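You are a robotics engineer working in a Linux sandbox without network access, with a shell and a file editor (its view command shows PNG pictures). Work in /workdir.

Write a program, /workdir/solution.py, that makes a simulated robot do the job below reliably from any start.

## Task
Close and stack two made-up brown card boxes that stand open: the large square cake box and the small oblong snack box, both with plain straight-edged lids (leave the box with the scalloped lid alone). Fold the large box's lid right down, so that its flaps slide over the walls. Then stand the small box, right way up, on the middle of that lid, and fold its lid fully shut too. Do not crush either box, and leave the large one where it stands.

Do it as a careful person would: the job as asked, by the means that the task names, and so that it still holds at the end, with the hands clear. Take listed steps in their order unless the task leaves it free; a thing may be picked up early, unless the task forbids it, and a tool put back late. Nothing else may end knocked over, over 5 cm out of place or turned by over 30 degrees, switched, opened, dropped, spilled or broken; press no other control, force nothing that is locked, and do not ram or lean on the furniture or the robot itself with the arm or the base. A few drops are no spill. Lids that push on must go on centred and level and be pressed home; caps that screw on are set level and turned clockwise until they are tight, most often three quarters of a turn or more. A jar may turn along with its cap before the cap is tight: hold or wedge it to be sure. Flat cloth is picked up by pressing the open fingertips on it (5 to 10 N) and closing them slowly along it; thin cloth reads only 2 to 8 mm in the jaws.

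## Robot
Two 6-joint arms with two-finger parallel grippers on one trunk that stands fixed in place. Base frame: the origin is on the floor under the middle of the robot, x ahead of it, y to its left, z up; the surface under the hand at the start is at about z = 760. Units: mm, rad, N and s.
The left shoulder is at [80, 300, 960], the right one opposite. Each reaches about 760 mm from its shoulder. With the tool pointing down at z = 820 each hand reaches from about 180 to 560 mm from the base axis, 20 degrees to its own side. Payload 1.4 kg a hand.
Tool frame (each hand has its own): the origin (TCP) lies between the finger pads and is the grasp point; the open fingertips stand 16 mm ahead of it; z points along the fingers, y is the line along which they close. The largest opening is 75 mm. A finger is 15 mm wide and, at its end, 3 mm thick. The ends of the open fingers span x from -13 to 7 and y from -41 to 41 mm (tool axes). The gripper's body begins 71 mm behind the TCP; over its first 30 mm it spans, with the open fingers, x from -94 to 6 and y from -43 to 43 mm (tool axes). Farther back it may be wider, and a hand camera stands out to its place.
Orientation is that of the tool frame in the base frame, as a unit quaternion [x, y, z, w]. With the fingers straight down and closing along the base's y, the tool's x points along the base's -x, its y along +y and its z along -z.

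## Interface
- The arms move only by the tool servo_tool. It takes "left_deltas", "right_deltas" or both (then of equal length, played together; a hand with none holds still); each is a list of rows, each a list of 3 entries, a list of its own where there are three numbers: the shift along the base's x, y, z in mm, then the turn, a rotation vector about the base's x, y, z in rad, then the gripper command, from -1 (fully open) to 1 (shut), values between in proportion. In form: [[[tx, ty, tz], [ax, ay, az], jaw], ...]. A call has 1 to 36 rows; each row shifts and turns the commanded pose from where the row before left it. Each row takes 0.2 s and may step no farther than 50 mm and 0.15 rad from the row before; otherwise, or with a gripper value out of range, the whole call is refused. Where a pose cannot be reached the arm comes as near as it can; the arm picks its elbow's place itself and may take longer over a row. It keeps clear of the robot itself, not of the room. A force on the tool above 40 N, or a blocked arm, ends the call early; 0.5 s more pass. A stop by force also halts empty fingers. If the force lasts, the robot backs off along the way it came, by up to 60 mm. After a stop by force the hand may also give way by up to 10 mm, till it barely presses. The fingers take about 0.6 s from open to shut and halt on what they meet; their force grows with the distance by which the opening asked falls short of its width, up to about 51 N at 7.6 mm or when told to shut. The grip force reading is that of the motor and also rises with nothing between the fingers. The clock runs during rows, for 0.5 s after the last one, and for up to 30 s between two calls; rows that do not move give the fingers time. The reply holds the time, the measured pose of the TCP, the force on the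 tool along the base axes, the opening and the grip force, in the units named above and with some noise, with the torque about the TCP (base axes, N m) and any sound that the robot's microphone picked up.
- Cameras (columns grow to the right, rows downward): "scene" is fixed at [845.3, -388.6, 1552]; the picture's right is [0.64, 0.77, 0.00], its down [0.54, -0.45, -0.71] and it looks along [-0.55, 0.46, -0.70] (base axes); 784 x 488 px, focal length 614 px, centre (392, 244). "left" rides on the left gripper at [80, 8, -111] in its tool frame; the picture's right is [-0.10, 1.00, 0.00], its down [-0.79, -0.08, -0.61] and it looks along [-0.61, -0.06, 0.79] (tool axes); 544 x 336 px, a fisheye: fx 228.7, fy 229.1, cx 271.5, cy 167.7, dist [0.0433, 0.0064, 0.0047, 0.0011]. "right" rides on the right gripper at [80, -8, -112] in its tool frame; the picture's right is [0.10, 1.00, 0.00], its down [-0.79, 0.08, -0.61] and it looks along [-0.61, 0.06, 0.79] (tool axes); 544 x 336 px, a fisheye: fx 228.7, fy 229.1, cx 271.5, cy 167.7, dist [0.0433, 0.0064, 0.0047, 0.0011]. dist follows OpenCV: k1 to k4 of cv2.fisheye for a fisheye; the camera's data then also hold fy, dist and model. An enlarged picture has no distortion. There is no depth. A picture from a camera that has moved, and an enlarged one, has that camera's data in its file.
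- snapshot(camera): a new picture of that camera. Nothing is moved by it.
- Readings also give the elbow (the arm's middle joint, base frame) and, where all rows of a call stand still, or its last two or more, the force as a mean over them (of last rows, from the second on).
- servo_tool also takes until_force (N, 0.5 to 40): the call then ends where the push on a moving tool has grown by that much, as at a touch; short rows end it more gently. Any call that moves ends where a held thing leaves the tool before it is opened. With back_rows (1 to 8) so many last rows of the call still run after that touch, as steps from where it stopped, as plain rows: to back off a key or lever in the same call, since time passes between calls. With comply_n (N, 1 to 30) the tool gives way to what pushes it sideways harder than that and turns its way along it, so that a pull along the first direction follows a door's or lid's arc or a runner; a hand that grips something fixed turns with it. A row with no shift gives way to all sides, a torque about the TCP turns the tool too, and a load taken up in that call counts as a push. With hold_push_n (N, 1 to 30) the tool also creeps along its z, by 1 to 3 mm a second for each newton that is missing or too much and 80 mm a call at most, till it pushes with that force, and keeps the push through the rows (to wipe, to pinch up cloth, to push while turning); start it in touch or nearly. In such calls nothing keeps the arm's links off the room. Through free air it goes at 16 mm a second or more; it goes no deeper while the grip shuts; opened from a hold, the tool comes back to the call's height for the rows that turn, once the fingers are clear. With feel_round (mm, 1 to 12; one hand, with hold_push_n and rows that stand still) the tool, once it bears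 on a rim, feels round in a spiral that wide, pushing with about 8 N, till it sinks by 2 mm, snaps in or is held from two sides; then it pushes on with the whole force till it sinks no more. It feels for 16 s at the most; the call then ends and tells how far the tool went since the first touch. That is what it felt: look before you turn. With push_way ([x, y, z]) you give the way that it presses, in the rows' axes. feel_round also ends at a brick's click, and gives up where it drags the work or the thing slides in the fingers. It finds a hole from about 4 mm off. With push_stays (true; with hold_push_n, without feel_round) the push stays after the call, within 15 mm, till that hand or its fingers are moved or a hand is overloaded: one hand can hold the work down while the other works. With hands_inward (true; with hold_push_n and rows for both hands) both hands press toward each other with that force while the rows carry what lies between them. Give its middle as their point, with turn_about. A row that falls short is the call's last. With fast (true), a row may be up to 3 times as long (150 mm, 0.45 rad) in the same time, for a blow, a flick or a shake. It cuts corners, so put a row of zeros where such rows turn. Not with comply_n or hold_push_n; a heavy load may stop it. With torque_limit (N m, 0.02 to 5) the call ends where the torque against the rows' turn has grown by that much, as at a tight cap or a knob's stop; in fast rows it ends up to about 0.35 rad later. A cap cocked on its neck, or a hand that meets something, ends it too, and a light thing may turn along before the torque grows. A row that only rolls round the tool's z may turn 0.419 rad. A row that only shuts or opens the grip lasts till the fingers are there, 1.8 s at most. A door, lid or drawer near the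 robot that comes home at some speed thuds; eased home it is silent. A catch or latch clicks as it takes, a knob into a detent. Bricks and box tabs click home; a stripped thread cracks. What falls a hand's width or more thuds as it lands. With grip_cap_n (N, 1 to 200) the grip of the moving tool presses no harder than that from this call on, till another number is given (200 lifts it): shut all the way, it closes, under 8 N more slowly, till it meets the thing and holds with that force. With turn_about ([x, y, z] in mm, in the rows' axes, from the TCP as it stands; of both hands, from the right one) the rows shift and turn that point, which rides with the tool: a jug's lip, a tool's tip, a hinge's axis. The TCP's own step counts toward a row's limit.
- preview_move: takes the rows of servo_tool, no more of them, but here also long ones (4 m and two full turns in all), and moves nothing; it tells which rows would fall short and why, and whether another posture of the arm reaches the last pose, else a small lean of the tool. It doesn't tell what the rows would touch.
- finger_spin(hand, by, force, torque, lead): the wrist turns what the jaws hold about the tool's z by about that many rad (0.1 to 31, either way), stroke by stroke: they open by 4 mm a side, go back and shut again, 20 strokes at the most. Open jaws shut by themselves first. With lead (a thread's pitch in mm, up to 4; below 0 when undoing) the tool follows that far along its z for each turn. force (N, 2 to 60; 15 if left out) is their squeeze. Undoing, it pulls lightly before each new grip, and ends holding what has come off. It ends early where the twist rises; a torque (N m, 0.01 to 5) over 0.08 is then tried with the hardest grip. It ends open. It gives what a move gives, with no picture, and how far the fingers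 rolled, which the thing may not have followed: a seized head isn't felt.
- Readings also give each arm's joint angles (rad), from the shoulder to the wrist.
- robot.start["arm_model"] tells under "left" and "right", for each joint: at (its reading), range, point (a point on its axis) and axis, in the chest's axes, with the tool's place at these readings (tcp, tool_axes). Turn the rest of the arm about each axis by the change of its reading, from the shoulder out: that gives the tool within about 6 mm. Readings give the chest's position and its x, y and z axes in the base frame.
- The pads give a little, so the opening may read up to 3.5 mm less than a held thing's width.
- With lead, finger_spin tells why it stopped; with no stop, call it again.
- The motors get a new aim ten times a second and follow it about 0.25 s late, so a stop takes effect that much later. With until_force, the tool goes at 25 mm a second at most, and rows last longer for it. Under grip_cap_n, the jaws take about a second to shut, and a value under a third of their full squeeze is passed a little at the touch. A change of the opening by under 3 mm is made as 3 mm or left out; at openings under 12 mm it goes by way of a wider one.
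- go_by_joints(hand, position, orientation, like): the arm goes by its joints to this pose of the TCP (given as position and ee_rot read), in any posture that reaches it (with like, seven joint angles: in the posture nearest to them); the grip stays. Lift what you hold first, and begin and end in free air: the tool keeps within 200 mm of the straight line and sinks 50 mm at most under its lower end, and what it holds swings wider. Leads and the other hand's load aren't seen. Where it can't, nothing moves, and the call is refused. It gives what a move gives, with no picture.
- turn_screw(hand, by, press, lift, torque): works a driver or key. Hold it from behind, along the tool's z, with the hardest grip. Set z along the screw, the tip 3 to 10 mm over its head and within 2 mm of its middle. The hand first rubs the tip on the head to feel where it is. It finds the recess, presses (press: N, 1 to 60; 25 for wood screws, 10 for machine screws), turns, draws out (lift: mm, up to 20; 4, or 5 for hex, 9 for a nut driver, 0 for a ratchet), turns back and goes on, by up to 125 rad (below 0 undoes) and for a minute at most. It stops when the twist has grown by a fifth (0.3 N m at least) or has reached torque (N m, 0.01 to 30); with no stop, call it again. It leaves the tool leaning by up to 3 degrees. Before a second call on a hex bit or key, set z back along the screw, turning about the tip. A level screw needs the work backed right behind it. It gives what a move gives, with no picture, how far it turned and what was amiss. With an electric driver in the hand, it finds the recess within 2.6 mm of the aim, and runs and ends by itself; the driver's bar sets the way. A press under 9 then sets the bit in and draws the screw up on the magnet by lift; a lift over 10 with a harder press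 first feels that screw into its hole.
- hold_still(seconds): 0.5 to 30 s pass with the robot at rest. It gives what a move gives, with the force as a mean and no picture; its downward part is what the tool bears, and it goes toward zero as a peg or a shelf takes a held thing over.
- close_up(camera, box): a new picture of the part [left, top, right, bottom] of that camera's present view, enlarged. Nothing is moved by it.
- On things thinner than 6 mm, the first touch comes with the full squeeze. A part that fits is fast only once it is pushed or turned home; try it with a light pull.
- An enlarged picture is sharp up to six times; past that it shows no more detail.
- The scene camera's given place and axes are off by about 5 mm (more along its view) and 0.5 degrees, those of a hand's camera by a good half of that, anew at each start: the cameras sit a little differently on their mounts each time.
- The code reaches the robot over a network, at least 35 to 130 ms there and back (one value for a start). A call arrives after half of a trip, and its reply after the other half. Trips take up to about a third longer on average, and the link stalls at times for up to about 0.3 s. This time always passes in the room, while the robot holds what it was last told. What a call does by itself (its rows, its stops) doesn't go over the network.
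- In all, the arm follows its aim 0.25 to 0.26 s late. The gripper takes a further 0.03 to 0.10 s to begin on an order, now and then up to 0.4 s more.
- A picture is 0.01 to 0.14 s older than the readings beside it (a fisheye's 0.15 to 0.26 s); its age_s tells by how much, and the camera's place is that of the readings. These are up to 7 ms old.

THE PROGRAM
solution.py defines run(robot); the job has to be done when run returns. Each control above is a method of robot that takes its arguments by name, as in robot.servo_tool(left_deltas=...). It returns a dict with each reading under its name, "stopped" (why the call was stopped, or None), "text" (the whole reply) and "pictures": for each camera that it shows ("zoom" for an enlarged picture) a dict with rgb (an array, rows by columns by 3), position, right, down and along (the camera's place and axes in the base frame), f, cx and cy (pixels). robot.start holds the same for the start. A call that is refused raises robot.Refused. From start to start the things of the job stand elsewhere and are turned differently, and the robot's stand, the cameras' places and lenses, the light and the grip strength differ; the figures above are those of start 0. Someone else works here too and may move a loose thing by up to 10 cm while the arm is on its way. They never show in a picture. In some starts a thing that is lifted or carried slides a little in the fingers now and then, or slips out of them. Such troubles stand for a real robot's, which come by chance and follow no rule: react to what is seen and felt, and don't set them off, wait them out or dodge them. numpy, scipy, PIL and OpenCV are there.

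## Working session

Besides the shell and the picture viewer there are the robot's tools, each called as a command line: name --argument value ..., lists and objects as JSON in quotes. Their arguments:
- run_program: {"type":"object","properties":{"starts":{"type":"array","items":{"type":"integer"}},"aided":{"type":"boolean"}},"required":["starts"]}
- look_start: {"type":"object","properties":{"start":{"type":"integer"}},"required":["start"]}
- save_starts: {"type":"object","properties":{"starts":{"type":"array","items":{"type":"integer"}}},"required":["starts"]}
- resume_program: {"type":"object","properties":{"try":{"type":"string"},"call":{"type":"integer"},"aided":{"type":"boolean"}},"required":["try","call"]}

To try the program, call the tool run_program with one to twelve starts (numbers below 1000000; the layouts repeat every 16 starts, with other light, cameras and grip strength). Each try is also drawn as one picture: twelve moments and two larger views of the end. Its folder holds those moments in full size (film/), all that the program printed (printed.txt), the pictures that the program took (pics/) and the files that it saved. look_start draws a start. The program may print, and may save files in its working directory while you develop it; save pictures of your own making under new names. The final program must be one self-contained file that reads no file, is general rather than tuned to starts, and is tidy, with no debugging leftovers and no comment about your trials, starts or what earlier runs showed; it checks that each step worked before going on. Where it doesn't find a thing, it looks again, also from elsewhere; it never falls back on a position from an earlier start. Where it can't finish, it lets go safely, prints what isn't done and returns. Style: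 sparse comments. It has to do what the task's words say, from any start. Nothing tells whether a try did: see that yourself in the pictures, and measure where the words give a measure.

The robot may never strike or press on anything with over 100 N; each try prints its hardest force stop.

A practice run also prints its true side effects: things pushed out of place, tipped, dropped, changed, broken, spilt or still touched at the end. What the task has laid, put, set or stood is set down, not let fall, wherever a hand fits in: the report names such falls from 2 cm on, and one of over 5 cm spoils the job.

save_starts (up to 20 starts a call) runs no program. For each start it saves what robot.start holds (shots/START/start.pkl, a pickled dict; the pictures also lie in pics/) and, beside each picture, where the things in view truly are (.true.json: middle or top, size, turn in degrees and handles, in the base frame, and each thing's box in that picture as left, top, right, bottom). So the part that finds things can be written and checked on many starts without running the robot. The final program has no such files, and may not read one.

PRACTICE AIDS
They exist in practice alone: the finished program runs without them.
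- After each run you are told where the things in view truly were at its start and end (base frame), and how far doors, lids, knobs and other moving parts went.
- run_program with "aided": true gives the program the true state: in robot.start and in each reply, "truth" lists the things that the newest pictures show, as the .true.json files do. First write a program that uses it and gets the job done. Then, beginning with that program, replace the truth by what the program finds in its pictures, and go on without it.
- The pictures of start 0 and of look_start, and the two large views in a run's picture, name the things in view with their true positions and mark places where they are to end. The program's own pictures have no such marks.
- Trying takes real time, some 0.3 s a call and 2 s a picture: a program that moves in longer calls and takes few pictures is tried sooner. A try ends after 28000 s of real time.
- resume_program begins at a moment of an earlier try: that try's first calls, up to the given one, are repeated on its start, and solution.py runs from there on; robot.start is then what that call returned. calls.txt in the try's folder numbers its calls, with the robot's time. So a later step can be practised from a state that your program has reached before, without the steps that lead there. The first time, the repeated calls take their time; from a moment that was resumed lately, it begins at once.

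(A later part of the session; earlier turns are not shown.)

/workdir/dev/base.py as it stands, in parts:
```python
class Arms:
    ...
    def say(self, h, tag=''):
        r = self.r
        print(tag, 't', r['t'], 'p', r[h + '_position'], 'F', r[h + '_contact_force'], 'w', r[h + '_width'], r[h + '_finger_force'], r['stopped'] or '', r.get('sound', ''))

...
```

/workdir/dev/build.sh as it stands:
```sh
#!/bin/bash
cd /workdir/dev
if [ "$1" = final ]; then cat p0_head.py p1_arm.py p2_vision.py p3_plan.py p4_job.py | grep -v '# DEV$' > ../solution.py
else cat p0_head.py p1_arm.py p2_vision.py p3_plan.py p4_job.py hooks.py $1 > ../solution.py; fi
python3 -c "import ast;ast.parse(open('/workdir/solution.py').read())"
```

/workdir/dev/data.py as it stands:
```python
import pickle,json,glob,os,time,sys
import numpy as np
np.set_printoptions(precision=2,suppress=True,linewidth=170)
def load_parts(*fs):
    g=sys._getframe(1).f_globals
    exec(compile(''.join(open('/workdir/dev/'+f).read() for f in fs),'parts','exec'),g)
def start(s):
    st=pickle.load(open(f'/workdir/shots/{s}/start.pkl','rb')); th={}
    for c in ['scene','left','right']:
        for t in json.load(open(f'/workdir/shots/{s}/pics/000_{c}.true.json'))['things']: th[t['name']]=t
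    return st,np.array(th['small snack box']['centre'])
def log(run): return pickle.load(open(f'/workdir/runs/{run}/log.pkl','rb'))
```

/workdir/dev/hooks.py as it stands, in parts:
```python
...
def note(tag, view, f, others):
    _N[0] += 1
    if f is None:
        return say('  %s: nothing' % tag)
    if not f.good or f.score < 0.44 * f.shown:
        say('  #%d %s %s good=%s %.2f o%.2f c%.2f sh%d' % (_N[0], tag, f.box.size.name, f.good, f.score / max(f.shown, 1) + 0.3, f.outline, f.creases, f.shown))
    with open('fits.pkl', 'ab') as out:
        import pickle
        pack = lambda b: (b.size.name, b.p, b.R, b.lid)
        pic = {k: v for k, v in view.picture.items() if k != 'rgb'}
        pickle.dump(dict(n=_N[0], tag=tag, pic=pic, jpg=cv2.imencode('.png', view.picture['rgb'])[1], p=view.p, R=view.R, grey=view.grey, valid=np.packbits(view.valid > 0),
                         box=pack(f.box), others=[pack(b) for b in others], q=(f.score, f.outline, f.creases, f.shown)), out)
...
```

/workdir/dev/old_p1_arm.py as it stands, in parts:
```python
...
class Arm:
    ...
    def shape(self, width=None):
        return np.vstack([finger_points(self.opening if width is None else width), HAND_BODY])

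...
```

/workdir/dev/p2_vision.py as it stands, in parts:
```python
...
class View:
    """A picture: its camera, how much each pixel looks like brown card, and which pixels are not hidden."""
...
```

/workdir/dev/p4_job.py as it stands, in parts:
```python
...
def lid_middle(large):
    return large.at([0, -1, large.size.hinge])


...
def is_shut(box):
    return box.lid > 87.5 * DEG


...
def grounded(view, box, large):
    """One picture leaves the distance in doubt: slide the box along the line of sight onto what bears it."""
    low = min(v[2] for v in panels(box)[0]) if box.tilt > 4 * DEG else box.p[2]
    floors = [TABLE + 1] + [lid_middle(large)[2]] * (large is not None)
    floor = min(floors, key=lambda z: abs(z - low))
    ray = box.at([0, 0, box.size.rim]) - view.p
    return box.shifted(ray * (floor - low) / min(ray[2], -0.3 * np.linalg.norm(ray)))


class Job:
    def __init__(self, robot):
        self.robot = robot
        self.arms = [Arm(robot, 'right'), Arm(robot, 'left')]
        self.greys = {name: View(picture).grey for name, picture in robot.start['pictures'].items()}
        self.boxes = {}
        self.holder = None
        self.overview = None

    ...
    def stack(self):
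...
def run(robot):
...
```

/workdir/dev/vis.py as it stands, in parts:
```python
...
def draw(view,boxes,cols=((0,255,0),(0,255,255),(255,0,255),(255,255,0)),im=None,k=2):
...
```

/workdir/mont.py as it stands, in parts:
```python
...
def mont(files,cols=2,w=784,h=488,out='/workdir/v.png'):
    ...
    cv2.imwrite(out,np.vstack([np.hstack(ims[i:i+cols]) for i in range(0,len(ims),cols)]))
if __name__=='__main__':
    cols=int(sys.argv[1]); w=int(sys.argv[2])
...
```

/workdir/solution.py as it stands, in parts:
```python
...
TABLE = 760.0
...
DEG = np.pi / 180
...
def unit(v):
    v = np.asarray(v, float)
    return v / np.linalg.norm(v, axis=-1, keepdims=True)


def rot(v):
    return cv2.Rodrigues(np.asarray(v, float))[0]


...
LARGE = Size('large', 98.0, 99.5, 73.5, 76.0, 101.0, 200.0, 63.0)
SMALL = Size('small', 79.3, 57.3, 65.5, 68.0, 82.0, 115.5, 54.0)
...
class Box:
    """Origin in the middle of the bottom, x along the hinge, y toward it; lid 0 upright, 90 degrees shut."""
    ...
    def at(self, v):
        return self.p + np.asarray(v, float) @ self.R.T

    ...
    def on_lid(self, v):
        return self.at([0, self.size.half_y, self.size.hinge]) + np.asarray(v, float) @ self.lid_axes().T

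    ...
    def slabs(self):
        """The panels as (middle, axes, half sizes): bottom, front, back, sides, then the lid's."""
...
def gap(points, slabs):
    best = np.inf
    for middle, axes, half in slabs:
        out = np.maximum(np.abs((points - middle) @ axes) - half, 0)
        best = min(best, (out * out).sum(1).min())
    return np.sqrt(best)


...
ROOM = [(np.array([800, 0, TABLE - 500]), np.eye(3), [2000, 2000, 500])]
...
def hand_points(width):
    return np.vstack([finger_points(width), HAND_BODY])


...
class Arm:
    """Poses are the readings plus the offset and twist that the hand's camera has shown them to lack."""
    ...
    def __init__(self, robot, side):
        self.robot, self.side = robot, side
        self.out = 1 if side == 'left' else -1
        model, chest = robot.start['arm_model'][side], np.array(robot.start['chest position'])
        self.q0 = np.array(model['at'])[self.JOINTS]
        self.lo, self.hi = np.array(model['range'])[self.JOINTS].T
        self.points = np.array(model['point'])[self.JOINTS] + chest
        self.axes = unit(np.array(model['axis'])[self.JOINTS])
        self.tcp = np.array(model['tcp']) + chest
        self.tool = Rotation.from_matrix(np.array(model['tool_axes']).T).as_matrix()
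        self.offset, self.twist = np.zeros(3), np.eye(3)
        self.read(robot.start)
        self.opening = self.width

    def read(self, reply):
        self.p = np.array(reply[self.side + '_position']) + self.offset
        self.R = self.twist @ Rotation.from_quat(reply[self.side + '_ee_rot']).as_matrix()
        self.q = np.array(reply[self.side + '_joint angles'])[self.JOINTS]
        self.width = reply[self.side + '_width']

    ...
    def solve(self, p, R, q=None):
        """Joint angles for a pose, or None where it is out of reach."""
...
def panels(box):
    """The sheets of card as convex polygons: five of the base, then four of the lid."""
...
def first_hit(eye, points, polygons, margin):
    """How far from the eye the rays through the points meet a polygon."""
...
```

run_program --starts '[6]' --aided true

```text
start 6: the program crashed; ended at 9 s after 6 calls; force stops 0; side effects: none; picture: runs/012_start6/film.png
truly, at the start (base frame, mm): second large cake box lid middle [567.0, -156.0, 920.0], turned to 34.4 degrees (shut 90.0, open -30.0); small snack box middle [550.0, 40.0, 760.0], turned 0.0 degrees; top of the cake box stack top [567.0, -154.0, 920.0], turned 0.0 degrees; second small snack box lid middle [550.0, 84.0, 884.0], turned to 14.0 degrees (shut 90.0, open -30.0); second large cake box left front flap middle [474.0, -263.0, 799.0], turned to 89.7 degrees (shut 0.0, open 90.0); second large cake box left lid flap middle [468.0, -228.0, 972.0], turned to 89.3 degrees (shut 0.0, open 90.0); second large cake box left skirt middle [467.0, -182.0, 901.0], turned to 89.3 degrees (shut 0.0, open 90.0); second large cake box left wall middle [472.0, -200.0, 797.0], turned to 89.3 degrees (shut 0.0, open 90.0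); second large cake box left back flap middle [474.0, -128.0, 796.0], turned to 89.7 degrees (shut 0.0, open 90.0); second small snack box left skirt middle [468.0, 57.0, 878.0], turned to 89.3 degrees (shut 0.0, open 90.0); second small snack box left back flap middle [473.0, 72.0, 792.0], turned to 89.6 degrees (shut 0.0, open 90.0); second small snack box left lid flap middle [470.0, 49.0, 920.0], turned to 89.3 degrees (shut 0.0, open 90.0); second small snack box back wall middle [550.0, 97.0, 794.0], turned to 89.3 degrees (shut 0.0, open 90.0); second large cake box front wall middle [569.0, -299.0, 799.0], turned to 89.3 degrees (shut 0.0, open 90.0); second large cake box front skirt middle [566.0, -237.0, 986.0], turned to 89.3 degrees (shut 0.0, open 90.0); second small snack box left wall middle [471.0, 40.0, 793.0], turned to 89.3 degrees (shut 0.0, open 90.0)
truly, at the end (base frame, mm): second large cake box lid middle [567.0, -156.0, 920.0], turned to 34.4 degrees (shut 90.0, open -30.0); small snack box middle [550.0, 40.0, 760.0], turned 0.0 degrees; top of the cake box stack top [567.0, -154.0, 920.0], turned 0.0 degrees; second small snack box lid middle [550.0, 84.0, 884.0], turned to 14.0 degrees (shut 90.0, open -30.0); second large cake box left lid flap middle [468.0, -228.0, 972.0], turned to 89.3 degrees (shut 0.0, open 90.0); second large cake box left front flap middle [474.0, -263.0, 799.0], turned to 89.7 degrees (shut 0.0, open 90.0); second large cake box left skirt middle [467.0, -182.0, 901.0], turned to 89.3 degrees (shut 0.0, open 90.0); second large cake box front skirt middle [566.0, -237.0, 986.0], turned to 89.3 degrees (shut 0.0, open 90.0); second large cake box left wall middle [472.0, -200.0, 797.0], turned to 89.3 degrees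 (shut 0.0, open 90.0); second large cake box front wall middle [569.0, -299.0, 799.0], turned to 89.3 degrees (shut 0.0, open 90.0); first creased box blank right front flap middle [472.0, 713.0, 792.0], turned to 65.6 degrees (shut 0.0, open 90.0); second large cake box left back flap middle [474.0, -128.0, 796.0], turned to 89.7 degrees (shut 0.0, open 90.0); second creased box blank right front flap middle [475.0, 716.0, 793.0], turned to 63.9 degrees (shut 0.0, open 90.0); third creased box blank right front flap middle [472.0, 720.0, 793.0], turned to 61.4 degrees (shut 0.0, open 90.0); fifth creased box blank right front flap middle [475.0, 726.0, 794.0], turned to 58.3 degrees (shut 0.0, open 90.0); seventh creased box blank right front flap middle [474.0, 733.0, 794.0], turned to 54.0 degrees (shut 0.0, open 90.0)
truly, parts that move: second large cake box lid turns from 90 (shut) to -30 (open) degrees: 34.4 at the start, 34.4 to 34.4 on the way, 34.4 at the end; second small snack box lid turns from 90 (shut) to -30 (open) degrees: 14 at the start, 14 to 14 on the way, 14 at the end; second large cake box left front flap turns from 0 (shut) to 90 (open) degrees: 89.7 at the start, 89.7 to 89.7 on the way, 89.7 at the end; second large cake box left lid flap turns from 0 (shut) to 90 (open) degrees: 89.3 at the start, 89.3 to 89.3 on the way, 89.3 at the end; second large cake box left skirt turns from 0 (shut) to 90 (open) degrees: 89.3 at the start, 89.3 to 89.3 on the way, 89.3 at the end; second large cake box left wall turns from 0 (shut) to 90 (open) degrees: 89.3 at the start, 89.3 to 89.3 on the way, 89.3 at the end; second large cake box left back flap turns from 0 (shut) to 90 (open) degrees: 89.7 at the start, 89.7 to 89.7 on the way, 89.7 at the end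; second small snack box left skirt turns from 0 (shut) to 90 (open) degrees: 89.3 at the start, 89.3 to 89.3 on the way, 89.3 at the end
Traceback (most recent call last):
  File "solution.py", line 938, in run
    job.survey()
    ~~~~~~~~~~^^
  File "solution.py", line 728, in survey
    found = self.find_in(view)
  File "solution.py", line 720, in find_in
    box = locate(view, size, {**self.boxes, **found})
  File "solution.py", line 664, in locate
    lids = [5 * DEG, 25 * DEG, 45 * DEG] + [known[size].lid] * (size in known)
                                            ~~~~~^^^^^^
KeyError: Size(name='large', half_x=98.0, half_y=99.5, rim=73.5, hinge=76.0, lid_half_x=101.0, lid_length=200.0, skirt=63.0)
```

```bash
cd /workdir/dev; python3 - <<'E'
s=open('p4_job.py').read()
s=s.replace("+ [known[size].lid] * (size in known)","+ ([known[size].lid] if size in known else [])")
s=s.replace("floors = [TABLE + 1] + [lid_middle(large)[2]] * (large is not None)","floors = [TABLE + 1] + ([lid_middle(large)[2]] if large else [])")
open('p4_job.py','w').write(s)
E
cat > fake.py <<'E'
# crude offline stand-in: kinematic arms, lids that follow the fingertip, pinch that attaches. For logic checks only.
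import sys,os; sys.path.insert(0,'/workdir'); sys.path.insert(0,'/workdir/dev')
from data import *
os.makedirs('/tmp/fk',exist_ok=True); os.chdir('/tmp/fk')
exec(compile(open('/workdir/solution.py').read(),'/workdir/solution.py','exec'))
class Fake:
    class Refused(Exception): pass
    def __init__(s,n,seed=0,events=None,blind=False):
        st,c=start(n); s.rng=np.random.default_rng(seed); s.start=st; s.events=events; s.calls=0; s.blind=blind
        s.L=Box(LARGE,c+[20,-240,1],np.eye(3),34.4*DEG); s.S=Box(SMALL,c*1.0,np.eye(3),14*DEG)
        s.arm={h:Arm(s,h) for h in ('left','right')}; s.cmd={h:(a.p,a.R) for h,a in s.arm.items()}
        s.bias={h:(s.rng.normal(size=3)*7,rot(s.rng.normal(size=3)*2*DEG)) for h in s.arm}
        s.mount={}
        for h,a in s.arm.items():
            c=st['pictures'][h]; s.mount[h]=(a.R.T@(c['position']-a.p),a.R.T@np.column_stack([c['right'],c['down'],c['along']]))
        s.cams=dict(st['pictures']); s.held=None; s.hits={}; s.t=0
        s.start=dict(st,pictures={k:s.picture(k) for k in s.cams})
    def true(s,h):
        a=s.arm[h]; return a.p+s.bias[h][0],s.bias[h][1]@a.R
    def render(s,c,p,R,shape):
        v,u=np.indices(shape); x=(u-c['cx'])/c['f']; y=(v-c['cy'])/c.get('fy',c['f'])
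        if c.get('model')=='fisheye':
            r=np.hypot(x,y)+1e-9; T=np.linspace(0,1.6,200); t=np.interp(r,T*np.polyval([*c['dist'][::-1],1],T*T),T)
            d=np.stack([x/r*np.sin(t),y/r*np.sin(t),np.cos(t)],-1)
        else: d=unit(np.stack([x,y,1+0*x],-1))
        d=(d.reshape(-1,3)@R.T); im=np.full((len(d),3),170.0); best=np.full(len(d),np.inf)
        for b in (s.L,s.S):
            ctr=b.at([0,0,90])-p; idx=np.where(np.linalg.norm(np.cross(d,ctr),axis=1)<260)[0]
            for i,poly in enumerate(panels(b)):
                t=first_hit(p,p+d[idx],[poly],0); m=t<best[idx]; j=idx[m]; best[j]=t[m]
                n=unit(np.cross(poly[1]-poly[0],poly[2]-poly[1])); n*=np.sign(n@(p-poly[0]))
                inner=n@(poly.mean(0)-(b.at([0,0,35]) if i<5 else b.on_lid([0,-25,b.size.lid_length/2])))<0
                im[j]=np.array([200,160,120])*(0.72+0.25*n@unit([0.3,0.8,0.6]))*(0.5 if inner else 1)*(0.87 if i<5 else 1)*(0.9 if b is s.L else 1.1)
        im=cv2.GaussianBlur(im.reshape(*shape,3),(0,0),0.6)+s.rng.normal(size=(*shape,3))*1.5
        return np.clip(im,0,255).astype(np.uint8)
    def picture(s,cam,box=None):
        c=dict(s.cams[cam]); shape=c['rgb'].shape[:2]
        if cam=='scene':
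            p,R=c['position']+[5,-6,3],np.column_stack([c['right'],c['down'],c['along']])
            if s.blind: p=p+[0,0,-5000]
            if box:
                k=shape[1]/(box[2]-box[0]); c.update(f=c['f']*k,cx=(c['cx']-box[0])*k,cy=(c['cy']-box[1])*k)
        else:
            a=s.arm[cam]; m,M=s.mount[cam]; RR=a.R@M
            c.update(position=a.p+a.R@m,right=RR[:,0],down=RR[:,1],along=RR[:,2])
            tp,tR=s.true(cam); p,R=tp+tR@m,tR@M
        c['rgb']=s.render(c,p,R,shape); return c
    def reply(s):
        r=dict(t=s.t,stopped=None); s.calls+=1
        for h,a in s.arm.items():
            r.update({h+'_position':a.p,h+'_ee_rot':Rotation.from_matrix(a.R).as_quat(),h+'_joint angles':np.insert(a.q,2,0),h+'_width':a.width,h+'_contact_force':[0,0,0]})
        return r
    def snapshot(s,camera): return dict(pictures={camera:s.picture(camera)})
    def close_up(s,camera,box): return dict(pictures={'zoom':s.picture(camera,box)})
    def hold_still(s,seconds): return s.reply()
    def drop(s):
        s.held=None; off=(s.S.p-s.L.p)@s.L.R; z=s.L.p[2]+76 if np.abs(off[:2]).max()<100 else 760
        s.fall=s.S.p[2]-z; s.S=replace(s.S,p=np.r_[s.S.p[:2],z],R=rot(s.S.yaw*Z))
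    def servo_tool(s,grip_cap_n=None,**k):
        (key,rows),=k.items(); h=key.split('_')[0]; a=s.arm[h]
        assert 1<=len(rows)<=36
        for sh,tu,jaw in rows:
            assert np.linalg.norm(sh)<=50 and np.linalg.norm(tu)<=0.15,(sh,tu)
            s.t+=0.2; p,R=s.cmd[h]; p,R=p+sh,rot(tu)@R; s.cmd[h]=p,R
            old=s.true(h); q=a.solve(p,R,a.q)
            if q is None: s.hits['reach']=s.hits.get('reach',0)+1; continue
            a.p,a.R,a.q=p,R,q; w0,a.width=a.width,37.5*(1-jaw)
            tp,tR=s.true(h); tip=tp+16*tR[:,2]; tip0=old[0]+16*old[1][:,2]
            for n in 'LS':
                b=getattr(s,n); loc=lambda t:(t-b.on_lid([0,0,0]))@b.R
                v,v0=loc(tip),loc(tip0); ang,ang0=np.arctan2(-v[1],v[2]),np.arctan2(-v0[1],v0[2])
                if not s.held and abs(v[0])<b.size.lid_half_x and np.hypot(*v[1:])<b.size.lid_length and -1<ang0<=b.lid+0.02 and ang>b.lid:
                    setattr(s,n,replace(b,lid=min(ang,90*DEG)))
                    if ang>90*DEG: a.p=a.p-v[2]*Z
                elif n=='S' and a is not None and not s.held and is_shut(b) and hasattr(s,'push'): s.push(h,tp,tR,a.width)
            tp,tR=s.true(h)
            if a.width<1 and w0>=1 and not s.held:
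                v=(tp-s.S.p)@s.S.R
                if abs(v[1]+57.3)<w0/2 and v[2]<65 and abs(v[0])<70: s.held=(h,tR.T@(s.S.p-tp),tR.T@s.S.R)
            if s.held and s.held[0]==h:
                s.S=replace(s.S,p=tp+tR@s.held[1],R=tR@s.held[2])
                if a.width>5: s.drop()
            pts=hand_points(a.width); pts=tp+pts[pts[:,2]<-25]@tR.T
            for n,sl in (('L',s.L.slabs()),('S',s.S.slabs()[2:]),('T',ROOM)):
                g=gap(pts,sl)
                if g<3: s.hits[n]=s.hits.get(n,0)+1
            if s.events: s.events(s,h)
        return s.reply()
    def report(s): return 'END L %.1f S %.1f off %s yaw %.0f t %.0f calls %d hits %s'%(s.L.lid/DEG,s.S.lid/DEG,((s.S.p-s.L.p)@s.L.R).round(),s.S.yaw/DEG,s.t,s.calls,s.hits)
if __name__=='__main__':
    for n in sys.argv[1:]:
        f=Fake(int(n.rstrip('b')),blind=n.endswith('b')); t=time.time(); run(f); print(f.report(),'%.0fs'%(time.time()-t))
E
./build.sh; python3 fake.py 6 24 0b
```

```text
state L [ 564 -195 761] -0 34.2 S [-20 239 -77] 0 14.2 t0 
fold large right [ 0.66 -0.38 -0.64]
  #6 locate small good=False 0.99 o0.97 c0.92 sh234
  bias [ 3 10 -5] [-2.1 -1.3 -0 ]
  tip over lid 0 5
state L [ 563 -195 761] -0 88.3 S [-20 239 -81] 0 14.0 t0 
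stack right 0 30 45 14 yaw -0
  bias [ 2 10 -4] [-2.3 -1.3 -0.1]
  bias [ 2 10 -4] [-2.2 -1.3 -0.1]
  grip at [ 0 -57 36]
  grip at [ 1 -57 35] tilt 1.4
state L [ 563 -195 761] -0 87.7 S [ 1 2 -0] 0 13.5 t1 
fold small right [ 0.66 -0.38 -0.64]
  bias [ 3 10 -4] [-1.9 -1.3 0.1]
  tip over lid 1 3
state L [ 563 -195 761] -0 88.4 S [-0 2 -0] 0 89.3 t1 
END L 90.0 S 90.0 off [-0.  0. 76.] yaw 0 t 75 calls 52 hits {'S': 40} 14s
state L [ 563 -194 761] 0 34.2 S [-21 238 -77] 0 14.2 t0 
fold large right [ 0.66 -0.38 -0.64]
  #35 locate small good=False 0.85 o0.93 c0.42 sh159
  bias [ 2 9 -4] [-1.9 -1.3 0 ]
  tip over lid 1 5
state L [ 565 -196 761] 1 91.0 S [-20 240 -73] 0 13.8 t0 
stack right 0 30 45 14 yaw 1
  bias [ 1 10 -4] [-2.4 -1.2 -0 ]
  bias [ 1 10 -4] [-2.3 -1.2 -0.1]
  grip at [ 0 -57 35]
  grip at [ 0 -57 36] tilt 0.8
state L [ 563 -195 761] 0 89.9 S [ 2 2 -0] 1 14.1 t0 
fold small right [ 0.66 -0.38 -0.64]
  bias [ 2 11 -5] [-2.3 -1.2 0.2]
  tip over lid -0 4
state L [ 563 -195 761] 0 89.8 S [ 3 2 -0] 1 90.1 t0 
END L 90.0 S 90.0 off [ 3.  2. 76.] yaw 1 t 76 calls 53 hits {'S': 44} 13s
  locate: nothing
  locate: nothing
state L [ 515 -113 761] 0 33.7 S [-22 240 -76] -0 13.5 t0 
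fold large left [ 0.17 -0.62 -0.77]
  #63 locate large good=False 0.00 o0.01 c0.02 sh1492
  #64 locate small good=False -0.00 o0.02 c0.02 sh953
  bias [ -5 -13  5] [-0.1 -1.1 1.1]
  tip over lid 1 5
  #66 locate large good=False 0.00 o0.01 c0.03 sh1244
  #67 locate small good=False 0.00 o0.01 c0.02 sh1305
state L [ 510 -112 761] 0 91.0 S [-23 239 -76] 0 14.0 t1 
stack right 0 30 45 14 yaw 0
  #70 locate large good=False 0.00 o0.01 c0.03 sh1419
  #71 locate small good=False -0.00 o0.01 c0.02 sh1306
  bias [-3 -6 -2] [-2.8 -0.4 0 ]
  bias [-3 -6 -2] [-2.7 -0.4 0 ]
  grip at [ -1 -57 34]
  grip at [ -1 -57 34] tilt 0.0
  #77 locate large good=False 0.00 o0.01 c0.03 sh1064
  #78 locate small good=False 0.00 o0.02 c0.01 sh1046
state L [ 517 -111 761] 0 90.8 S [1 1 0] 0 13.7 t0 
fold small left [ 0.38 -0.66 -0.64]
  #81 locate large good=False -0.00 o0.01 c0.03 sh1012
  #82 locate small good=False 0.00 o0.02 c0.01 sh1098
  bias [ -3 -11  4] [-0.3 -0.8 0.7]
  tip over lid -1 4
  #84 locate large good=False -0.00 o0.01 c0.03 sh1156
  #85 locate small good=False 0.00 o0.06 c0.01 sh879
state L [ 512 -114 761] 0 90.6 S [2 1 0] -0 89.9 t1 
END L 90.0 S 90.0 off [ 3.  1. 76.] yaw 0 t 106 calls 65 hits {'S': 39} 11s
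```

run_program --starts '[6,24,13]' --aided true

```text
start 6: the program ran to its end; ended at 188 s after 123 calls; force stops 0; side effects: none; picture: runs/013_start6/film.png
truly, at the start (base frame, mm): second large cake box lid middle [567.0, -156.0, 920.0], turned to 34.4 degrees (shut 90.0, open -30.0); small snack box middle [550.0, 40.0, 760.0], turned 0.0 degrees; top of the cake box stack top [567.0, -154.0, 920.0], turned 0.0 degrees; second small snack box lid middle [550.0, 84.0, 884.0], turned to 14.0 degrees (shut 90.0, open -30.0); second large cake box left front flap middle [474.0, -263.0, 799.0], turned to 89.7 degrees (shut 0.0, open 90.0); second large cake box left lid flap middle [468.0, -228.0, 972.0], turned to 89.3 degrees (shut 0.0, open 90.0); second large cake box left skirt middle [467.0, -182.0, 901.0], turned to 89.3 degrees (shut 0.0, open 90.0); second large cake box left wall middle [472.0, -200.0, 797.0], turned to 89.3 degrees (shut 0.0, open 90.0); second large cake box left back flap middle [474.0, -128.0, 796.0], turned to 89.7 degrees (shut 0.0, open 90.0); second small snack box left skirt middle [468.0, 57.0, 878.0], turned to 89.3 degrees (shut 0.0, open 90.0); second small snack box left back flap middle [473.0, 72.0, 792.0], turned to 89.6 degrees (shut 0.0, open 90.0); second small snack box left lid flap middle [470.0, 49.0, 920.0], turned to 89.3 degrees (shut 0.0, open 90.0); second small snack box back wall middle [550.0, 97.0, 794.0], turned to 89.3 degrees (shut 0.0, open 90.0); second large cake box front wall middle [569.0, -299.0, 799.0], turned to 89.3 degrees (shut 0.0, open 90.0); second large cake box front skirt middle [566.0, -237.0, 986.0], turned to 89.3 degrees (shut 0.0, open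 90.0); second small snack box left wall middle [471.0, 40.0, 793.0], turned to 89.3 degrees (shut 0.0, open 90.0)
truly, at the end (base frame, mm): second large cake box lid middle [570.0, -203.0, 837.0], turned to 89.8 degrees (shut 90.0, open -30.0); small snack box middle [577.0, -204.0, 838.0], turned 1.0 degrees; second small snack box lid middle [577.0, -207.0, 904.0], turned to 90.1 degrees (shut 90.0, open -30.0); second small snack box left lid flap middle [497.0, -251.0, 877.0], turned to 89.3 degrees (shut 0.0, open 90.0); second large cake box left lid flap middle [472.0, -287.0, 804.0], turned to 89.3 degrees (shut 0.0, open 90.0); second small snack box left front flap middle [500.0, -237.0, 871.0], turned to 89.6 degrees (shut 0.0, open 90.0); second large cake box left front flap middle [475.0, -264.0, 799.0], turned to 89.7 degrees (shut 0.0, open 90.0); second small snack box left skirt middle [495.0, -208.0, 877.0], turned to 89.3 degrees (shut 0.0, open 90.0); second small snack box left wall middle [498.0, -207.0, 871.0], turned to 89.4 degrees (shut 0.0, open 90.0); second large cake box left skirt middle [470.0, -202.0, 805.0], turned to 89.3 degrees (shut 0.0, open 90.0); second small snack box left back flap middle [499.0, -175.0, 870.0], turned to 89.6 degrees (shut 0.0, open 90.0); second small snack box front skirt middle [578.0, -265.0, 875.0], turned to 89.3 degrees (shut 0.0, open 90.0); second large cake box left wall middle [473.0, -201.0, 799.0], turned to 89.5 degrees (shut 0.0, open 90.0); second small snack box front wall middle [578.0, -262.0, 869.0], turned to 89.3 degrees (shut 0.0, open 90.0); second large cake box front skirt middle [571.0, -302.0, 803.0], turned to 89.3 degrees (shut 0.0, open 90.0); second large cake box front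 wall middle [571.0, -299.0, 797.0], turned to 89.6 degrees (shut 0.0, open 90.0)
truly, parts that move: second large cake box lid turns from 90 (shut) to -30 (open) degrees: 34.4 at the start, 34.4 to 89.8 on the way, 89.8 at the end; second small snack box lid turns from 90 (shut) to -30 (open) degrees: 14 at the start, 14 to 90.1 on the way, 90.1 at the end; second large cake box left front flap turns from 0 (shut) to 90 (open) degrees: 89.7 at the start, 89.7 to 89.7 on the way, 89.7 at the end; second large cake box left lid flap turns from 0 (shut) to 90 (open) degrees: 89.3 at the start, 89.3 to 89.3 on the way, 89.3 at the end; second large cake box left skirt turns from 0 (shut) to 90 (open) degrees: 89.3 at the start, 89.3 to 89.3 on the way, 89.3 at the end; second large cake box left wall turns from 0 (shut) to 90 (open) degrees: 89.3 at the start, 89.3 to 89.5 on the way, 89.5 at the end; second large cake box left back flap turns from 0 (shut) to 90 (open) degrees: 89.7 at the start, 89.7 to 89.7 on the way, 89.7 at the end; second small snack box left skirt turns from 0 (shut) to 90 (open) degrees: 89.3 at the start, 89.3 to 89.3 on the way, 89.3 at the end
state L [ 566 -193 761] 0 33.9 S [-21 235 -76] 1 14.4 t1 TRUE L [ 569. -200.  762.] 34.4 S [-19.  239.5 -78. ] 14.0
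fold large right [ 0.66 -0.38 -0.64]
  #6 locate small good=False 0.98 o0.96 c0.91 sh245
  bias [ -6  0 -14] [ 0.5 2.1 -1.9]
!! 43.1 thud None
  tip over lid 2 10
state L [ 565 -195 761] 0 89.5 S [-19 236 -84] 1 14.4 t1 TRUE L [ 570. -203.  763.] 89.7 S [-20.  242.5 -79. ] 14.0
stack right 0 30 45 14 yaw 0
  bias [ -9 -10 -11] [-0.2 4.1 -1.4]
  bias [ -8 -12 -14] [-0.2 4.1 -1.3]
  grip at [ 6 -59 36]
  grip at [ 8 -58 40] tilt 2.4
state L [ 565 -195 761] 0 88.9 S [-0 15 -1] 0 15.0 t2 TRUE L [ 570. -203.  763.] 89.7 S [ 0.  12.5  0. ] 15.7
stack right 0 20 45 14 yaw 0
  bias [-11  3 -12] [ 4.2 4.2 -2.1]
  bias [-11  1 -14] [ 4  4.5 -2 ]
  grip at [ 6 -60 43]
  grip at [ 6 -59 44] tilt 2.2
state L [ 565 -195 761] 0 88.8 S [ 5 1 -0] 2 14.9 t2 TRUE L [ 570. -203.  763.] 89.8 S [ 5.  -2.5  0. ] 15.3
fold small right [ 0.66 -0.38 -0.64]
  bias [ -4 -1 -12] [ 1  3.7 -1.5]
!! 176.2 thud None
  tip over lid 4 8
state L [ 565 -195 761] 0 88.8 S [ 6 -4 0] 1 91.0 t1 TRUE L [ 570. -204.  763.] 89.8 S [ 5.  -3.5  0. ] 90.1

start 24: the program ran to its end; ended at 139 s after 85 calls; force stops 0; side effects: none; picture: runs/013_start24/film.png
truly, at the start (base frame, mm): second large cake box lid middle [567.0, -156.0, 920.0], turned to 34.4 degrees (shut 90.0, open -30.0); small snack box middle [550.0, 40.0, 760.0], turned 0.0 degrees; top of the cake box stack top [567.0, -154.0, 920.0], turned 0.0 degrees; second small snack box lid middle [550.0, 84.0, 884.0], turned to 14.0 degrees (shut 90.0, open -30.0); second large cake box left front flap middle [474.0, -263.0, 799.0], turned to 89.7 degrees (shut 0.0, open 90.0); second large cake box left lid flap middle [468.0, -228.0, 972.0], turned to 89.3 degrees (shut 0.0, open 90.0); second large cake box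 left skirt middle [467.0, -182.0, 901.0], turned to 89.3 degrees (shut 0.0, open 90.0); second large cake box left wall middle [472.0, -200.0, 797.0], turned to 89.3 degrees (shut 0.0, open 90.0); second small snack box left skirt middle [468.0, 57.0, 878.0], turned to 89.3 degrees (shut 0.0, open 90.0); second large cake box left back flap middle [474.0, -128.0, 796.0], turned to 89.7 degrees (shut 0.0, open 90.0); second small snack box left back flap middle [473.0, 72.0, 792.0], turned to 89.6 degrees (shut 0.0, open 90.0); second small snack box left lid flap middle [470.0, 49.0, 920.0], turned to 89.3 degrees (shut 0.0, open 90.0); second small snack box back wall middle [550.0, 97.0, 794.0], turned to 89.3 degrees (shut 0.0, open 90.0); second large cake box front wall middle [569.0, -299.0, 799.0], turned to 89.3 degrees (shut 0.0, open 90.0); second small snack box left wall middle [471.0, 40.0, 793.0], turned to 89.3 degrees (shut 0.0, open 90.0); second large cake box front skirt middle [566.0, -237.0, 986.0], turned to 89.3 degrees (shut 0.0, open 90.0)
truly, at the end (base frame, mm): second large cake box lid middle [570.0, -203.0, 837.0], turned to 89.8 degrees (shut 90.0, open -30.0); small snack box middle [574.0, -196.0, 838.0], turned 0.0 degrees; top of the cake box stack top [570.0, -202.0, 838.0], turned 0.0 degrees; second small snack box lid middle [574.0, -199.0, 905.0], turned to 90.1 degrees (shut 90.0, open -30.0); second large cake box left lid flap middle [472.0, -287.0, 804.0], turned to 89.3 degrees (shut 0.0, open 90.0); second small snack box left lid flap middle [494.0, -242.0, 877.0], turned to 89.3 degrees (shut 0.0, open 90.0); second small snack box left front flap middle [497.0, -227.0, 871.0], turned to 89.6 degrees (shut 0.0,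 open 90.0); second small snack box left skirt middle [492.0, -199.0, 877.0], turned to 89.3 degrees (shut 0.0, open 90.0); second small snack box left wall middle [495.0, -197.0, 871.0], turned to 89.4 degrees (shut 0.0, open 90.0); second large cake box left skirt middle [470.0, -202.0, 805.0], turned to 89.3 degrees (shut 0.0, open 90.0); second large cake box left wall middle [473.0, -201.0, 799.0], turned to 89.5 degrees (shut 0.0, open 90.0); second small snack box front skirt middle [575.0, -256.0, 875.0], turned to 89.3 degrees (shut 0.0, open 90.0); second small snack box left back flap middle [497.0, -165.0, 870.0], turned to 89.6 degrees (shut 0.0, open 90.0); second small snack box front wall middle [575.0, -254.0, 870.0], turned to 89.3 degrees (shut 0.0, open 90.0); second large cake box front skirt middle [570.0, -302.0, 803.0], turned to 89.3 degrees (shut 0.0, open 90.0); second large cake box front wall middle [570.0, -299.0, 797.0], turned to 89.6 degrees (shut 0.0, open 90.0)
truly, parts that move: second large cake box lid turns from 90 (shut) to -30 (open) degrees: 34.4 at the start, 34.4 to 89.8 on the way, 89.8 at the end; second small snack box lid turns from 90 (shut) to -30 (open) degrees: 14 at the start, 14 to 90.1 on the way, 90.1 at the end; second large cake box left front flap turns from 0 (shut) to 90 (open) degrees: 89.7 at the start, 89.7 to 89.7 on the way, 89.7 at the end; second large cake box left lid flap turns from 0 (shut) to 90 (open) degrees: 89.3 at the start, 89.3 to 89.3 on the way, 89.3 at the end; second large cake box left skirt turns from 0 (shut) to 90 (open) degrees: 89.3 at the start, 89.3 to 89.3 on the way, 89.3 at the end; second large cake box left wall turns from 0 (shut) to 90 (open) degrees: 89.3 at the start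, 89.3 to 89.5 on the way, 89.5 at the end; second small snack box left skirt turns from 0 (shut) to 90 (open) degrees: 89.3 at the start, 89.3 to 89.3 on the way, 89.3 at the end; second large cake box left back flap turns from 0 (shut) to 90 (open) degrees: 89.7 at the start, 89.7 to 89.7 on the way, 89.7 at the end
state L [ 572 -194 761] 0 33.6 S [-22 239 -78] 1 13.6 t1 TRUE L [ 569. -200.  762.] 34.4 S [-19.  239.5 -78. ] 14.0
fold large right [ 0.66 -0.38 -0.64]
  #6 locate small good=False 0.95 o0.90 c0.84 sh124
  bias [-1 3 2] [-2.1 0.3 0.2]
  tip over lid 8 8
state L [ 573 -197 761] 1 91.0 S [-23 242 -80] 1 13.7 t1 TRUE L [ 570. -203.  763.] 89.7 S [-20.  242.5 -79. ] 14.0
stack right 0 30 45 14 yaw 1
  #13 locate small good=False 0.96 o0.93 c0.87 sh202
  bias [ 1 0 -1] [-2.2 0.5 -0.2]
  bias [ 1 1 -0] [-2.3 0.9 -0.2]
  grip at [ 1 -56 38]
  grip at [ 0 -56 40] tilt 1.4
state L [ 573 -197 761] 1 91.0 S [ 2 8 -0] 1 15.2 t2 TRUE L [ 570. -203.  763.] 89.8 S [4.  5.5 0. ] 15.8
fold small right [ 0.66 -0.38 -0.64]
  bias [ 2 -2 3] [0.1 1.4 1 ]
!! 126.7 thud None
  tip over lid 10 7
state L [ 574 -198 761] 1 91.0 S [ 0 8 -0] 1 88.6 t3 TRUE L [ 570. -204.  763.] 89.8 S [4.  4.5 0. ] 90.1

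start 13: the program ran to its end; ended at 361 s after 267 calls; force stops 0; side effects: none; picture: runs/013_start13/film.png
truly, at the start (base frame, mm): second large cake box lid middle [517.0, -156.0, 920.0], turned to 34.4 degrees (shut 90.0, open -30.0); small snack box middle [500.0, 40.0, 760.0], turned 0.0 degrees; top of the cake box stack top [517.0, -154.0, 920.0], turned 0.0 degrees; second small snack box lid middle [500.0, 84.0, 884.0], turned to 14.0 degrees (shut 90.0, open -30.0); second large cake box left front flap middle [424.0, -263.0, 799.0], turned to 89.7 degrees (shut 0.0, open 90.0); second large cake box left lid flap middle [418.0, -228.0, 972.0], turned to 89.3 degrees (shut 0.0, open 90.0); second large cake box left skirt middle [417.0, -182.0, 901.0], turned to 89.3 degrees (shut 0.0, open 90.0); second large cake box left wall middle [422.0, -200.0, 797.0], turned to 89.3 degrees (shut 0.0, open 90.0); second large cake box left back flap middle [424.0, -128.0, 796.0], turned to 89.7 degrees (shut 0.0, open 90.0); second large cake box front wall middle [519.0, -299.0, 799.0], turned to 89.3 degrees (shut 0.0, open 90.0); second large cake box front skirt middle [516.0, -237.0, 986.0], turned to 89.3 degrees (shut 0.0, open 90.0); second small snack box left skirt middle [418.0, 57.0, 878.0], turned to 89.3 degrees (shut 0.0, open 90.0); second small snack box back wall middle [500.0, 97.0, 794.0], turned to 89.3 degrees (shut 0.0, open 90.0); second small snack box left back flap middle [423.0, 72.0, 792.0], turned to 89.6 degrees (shut 0.0, open 90.0); second small snack box left lid flap middle [420.0, 49.0, 920.0], turned to 89.3 degrees (shut 0.0, open 90.0); large cake box middle [520.0, -200.0, 762.0], turned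 0.0 degrees
truly, at the end (base frame, mm): second large cake box lid middle [506.0, -200.0, 837.0], turned to 90.3 degrees (shut 90.0, open -30.0); small snack box middle [517.0, -210.0, 838.0], turned -3.0 degrees; second small snack box lid middle [519.0, -170.0, 962.0], turned to 15.3 degrees (shut 90.0, open -30.0); second small snack box left lid flap middle [437.0, -203.0, 996.0], turned to 89.3 degrees (shut 0.0, open 90.0); second small snack box left front flap middle [438.0, -237.0, 871.0], turned to 89.6 degrees (shut 0.0, open 90.0); second large cake box left lid flap middle [405.0, -281.0, 804.0], turned to 89.3 degrees (shut 0.0, open 90.0); second small snack box left skirt middle [436.0, -193.0, 954.0], turned to 89.3 degrees (shut 0.0, open 90.0); second large cake box left front flap middle [408.0, -259.0, 799.0], turned to 89.7 degrees (shut 0.0, open 90.0); second small snack box left wall middle [439.0, -207.0, 871.0], turned to 89.3 degrees (shut 0.0, open 90.0); second small snack box front wall middle [514.0, -268.0, 869.0], turned to 89.3 degrees (shut 0.0, open 90.0); second small snack box front skirt middle [517.0, -213.0, 1010.0], turned to 89.3 degrees (shut 0.0, open 90.0); second small snack box left back flap middle [442.0, -174.0, 870.0], turned to 89.6 degrees (shut 0.0, open 90.0); second large cake box front skirt middle [503.0, -299.0, 803.0], turned to 89.3 degrees (shut 0.0, open 90.0); second large cake box front wall middle [503.0, -297.0, 797.0], turned to 89.6 degrees (shut 0.0, open 90.0); second large cake box left skirt middle [406.0, -196.0, 805.0], turned to 89.3 degrees (shut 0.0, open 90.0); second large cake box left wall middle [409.0, -195.0, 799.0], turned to 89.5 degrees (shut 0.0, open 90.0)
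truly, parts that move: second large cake box lid turns from 90 (shut) to -30 (open) degrees: 34.4 at the start, 34.4 to 90.4 on the way, 90.3 at the end; second small snack box lid turns from 90 (shut) to -30 (open) degrees: 14 at the start, 9.2 to 16.2 on the way, 15.3 at the end; second large cake box left front flap turns from 0 (shut) to 90 (open) degrees: 89.7 at the start, 89.7 to 89.7 on the way, 89.7 at the end; second large cake box left lid flap turns from 0 (shut) to 90 (open) degrees: 89.3 at the start, 89.3 to 89.3 on the way, 89.3 at the end; second large cake box left skirt turns from 0 (shut) to 90 (open) degrees: 89.3 at the start, 89.3 to 89.3 on the way, 89.3 at the end; second large cake box left wall turns from 0 (shut) to 90 (open) degrees: 89.3 at the start, 89.3 to 89.5 on the way, 89.5 at the end; second large cake box left back flap turns from 0 (shut) to 90 (open) degrees: 89.7 at the start, 89.7 to 89.7 on the way, 89.7 at the end; second large cake box front wall turns from 0 (shut) to 90 (open) degrees: 89.3 at the start, 89.3 to 89.6 on the way, 89.6 at the end
state L [ 508 -219 761] -0 33.6 S [-15 242 -73] -1 12.5 t0 TRUE L [ 519. -200.  762.] 34.4 S [-19.  239.5 -78. ] 14.0
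fold large right [ 0.56 -0.32 -0.77]
  bias [-10 -23 -10] [-0.5 1 -3.8]
  tip over lid 1 9
state L [ 513 -219 761] 0 90.2 S [-20 242 -78] -1 12.9 t1 TRUE L [ 524. -203.  763.] 89.8 S [-24.  242.5 -79. ] 14.0
stack right 0 30 45 14 yaw 0
  bias [ -7 -25 -11] [ 0.3 3.1 -4.4]
  bias [ -6 -26 -12] [ 0.2 3.3 -4.4]
  grip at [ 5 -58 36]
  grip at [ 5 -59 38] tilt 1.1
state L [ 513 -219 761] -0 90.1 S [-10  7 -0] 1 14.7 t1 TRUE L [ 524. -203.  763.] 89.8 S [-8.   6.5  0. ] 15.6
stack right 0 30 45 14 yaw -0
  bias [-17 -14 -9] [ 3.6 4.2 -4.9]
  bias [-17 -18 -10] [ 2.8 4.5 -4.6]
  grip at [ -2 -61 25]
  grip at [ -2 -58 23] tilt 1.3
state L [ 499 -218 761] -1 90.1 S [ 2 -14  0] -5 13.5 t1 TRUE L [ 511. -202.  763.] 90.0 S [  6.  -14.5  -1. ] 14.4
stack right 0 30 45 14 yaw -1
  bias [-16 -13 -7] [ 3.1 3.8 -4.8]
  bias [-16 -17 -10] [ 2.9 4 -4.5]
  grip at [ -0 -61 29]
  grip at [ 0 -59 30] tilt 1.1
state L [ 499 -218 761] -1 90.1 S [ -4 -13  0] -2 13.8 t1 TRUE L [ 511. -202.  763.] 89.9 S [ -2.  -14.5  -1. ] 15.0
stack right 0 30 45 14 yaw -1
  bias [-16 -13 -8] [ 3.7 3.9 -4.9]
  bias [-16 -17 -10] [ 3.3 4.1 -4.7]
  grip at [ -1 -62 27]
  grip at [ -1 -57 27] tilt 0.9
state L [ 498 -218 761] -1 90.1 S [ -2 -13  0] -5 13.5 t1 TRUE L [ 511. -202.  763.] 90.1 S [  3.  -13.5  -1. ] 14.5
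stack right 0 30 45 14 yaw -1
  bias [-16 -14 -7] [ 3  3.9 -4.8]
  bias [-16 -17 -10] [ 2.7 4.2 -4.5]
  grip at [ -1 -61 28]
  grip at [ -1 -59 28] tilt 0.8
state L [ 497 -217 761] -2 90.1 S [-12 -14  0] -4 13.4 t1 TRUE L [ 510. -201.  763.] 90.4 S [ -9.  -13.5  -1. ] 14.2
stack right 0 30 45 14 yaw -2
  bias [-17 -13 -7] [ 3.2 3.8 -4.9]
  bias [-16 -17 -10] [ 2.8 4.1 -4.6]
  grip at [ -1 -63 26]
  grip at [ -2 -58 28] tilt 0.8
state L [ 496 -217 761] -2 90.1 S [ 10 -13  0] -12 13.1 t1 TRUE L [ 509. -201.  763.] 90.4 S [ 20.  -15.5  -1. ] 14.4
stack right 0 30 45 14 yaw -2
  bias [-16 -14 -9] [ 3.2 3.3 -4.8]
  bias [-15 -17 -11] [ 2.8 3.6 -4.7]
  grip at [ 7 -59 36]
  grip at [ 5 -59 36] tilt 1.0
```

```bash
cd /workdir/dev; sed -n 45,100p ../runs/013_start13/calls.txt | cut -c1-170; cat > sf.py <<'E'
# show fits: python3 sf.py RUN n1 n2 ... (or tag names)
from vis import *
def fits(run):
    out=[]
    with open(f'/workdir/runs/{run}/fits.pkl' if run!='fk' else '/tmp/fk/fits.pkl','rb') as f:
        while True:
            try: out.append(pickle.load(f))
            except EOFError: return out
def unpack(r):
    pic=dict(r['pic'],rgb=cv2.imdecode(r['jpg'],1)); v=View(pic,r['grey']); v.p,v.R=r['p'],r['R']
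    v.valid=np.unpackbits(r['valid'])[:v.valid.size].reshape(v.valid.shape).astype(np.float32)
    mk=lambda b:Box(LARGE if b[0]=='large' else SMALL,*b[1:])
    return v,mk(r['box']),[mk(b) for b in r['others']]
if __name__=='__main__':
    ims=[]
    for r in fits(sys.argv[1]):
        if str(r['n']) in sys.argv[2:] or r['tag'] in sys.argv[2:]:
            v,b,o=unpack(r); im=draw(v,[b]+o); cv2.putText(im,'%d %s %s'%(r['n'],r['tag'],np.round(r['q'],2)),(5,30),0,1,(0,0,255),2); ims.append(im)
    mont(ims[:12],3,600,372)
E
python3 sf.py 013_start13 sight watch
```

```text
45 74.1 s servo_tool
46 75.2 s servo_tool
47 76.0 s servo_tool
48 77.1 s hold_still
49 77.2 s snapshot
50 82.8 s servo_tool
51 83.8 s servo_tool
52 84.9 s hold_still
53 85.0 s snapshot
54 86.9 s servo_tool
55 88.0 s servo_tool
56 88.8 s servo_tool
57 90.5 s servo_tool
58 95.5 s servo_tool
59 98.6 s servo_tool
60 99.7 s hold_still
61 99.9 s snapshot
62 100.2 s close_up
63 103.1 s servo_tool
64 104.2 s hold_still
65 104.3 s snapshot
66 105.6 s hold_still
67 105.8 s snapshot
68 107.9 s servo_tool
69 109.0 s hold_still
70 109.2 s snapshot
71 110.1 s servo_tool
72 110.9 s servo_tool
73 111.8 s servo_tool
74 114.8 s servo_tool
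75 115.6 s servo_tool
76 116.5 s servo_tool
77 117.3 s servo_tool
78 119.0 s servo_tool
79 120.1 s hold_still
80 120.2 s snapshot
81 122.7 s servo_tool
82 124.0 s servo_tool
83 124.8 s servo_tool
84 125.9 s hold_still
85 126.0 s snapshot
86 127.4 s servo_tool
87 128.2 s servo_tool
88 129.2 s servo_tool
89 130.4 s hold_still
90 130.5 s snapshot
91 132.6 s servo_tool
92 133.4 s servo_tool
93 134.3 s servo_tool
94 135.1 s servo_tool
95 136.7 s servo_tool
96 142.0 s servo_tool
97 145.0 s servo_tool
98 146.2 s hold_still
99 146.5 s snapshot
100 146.8 s close_up
```

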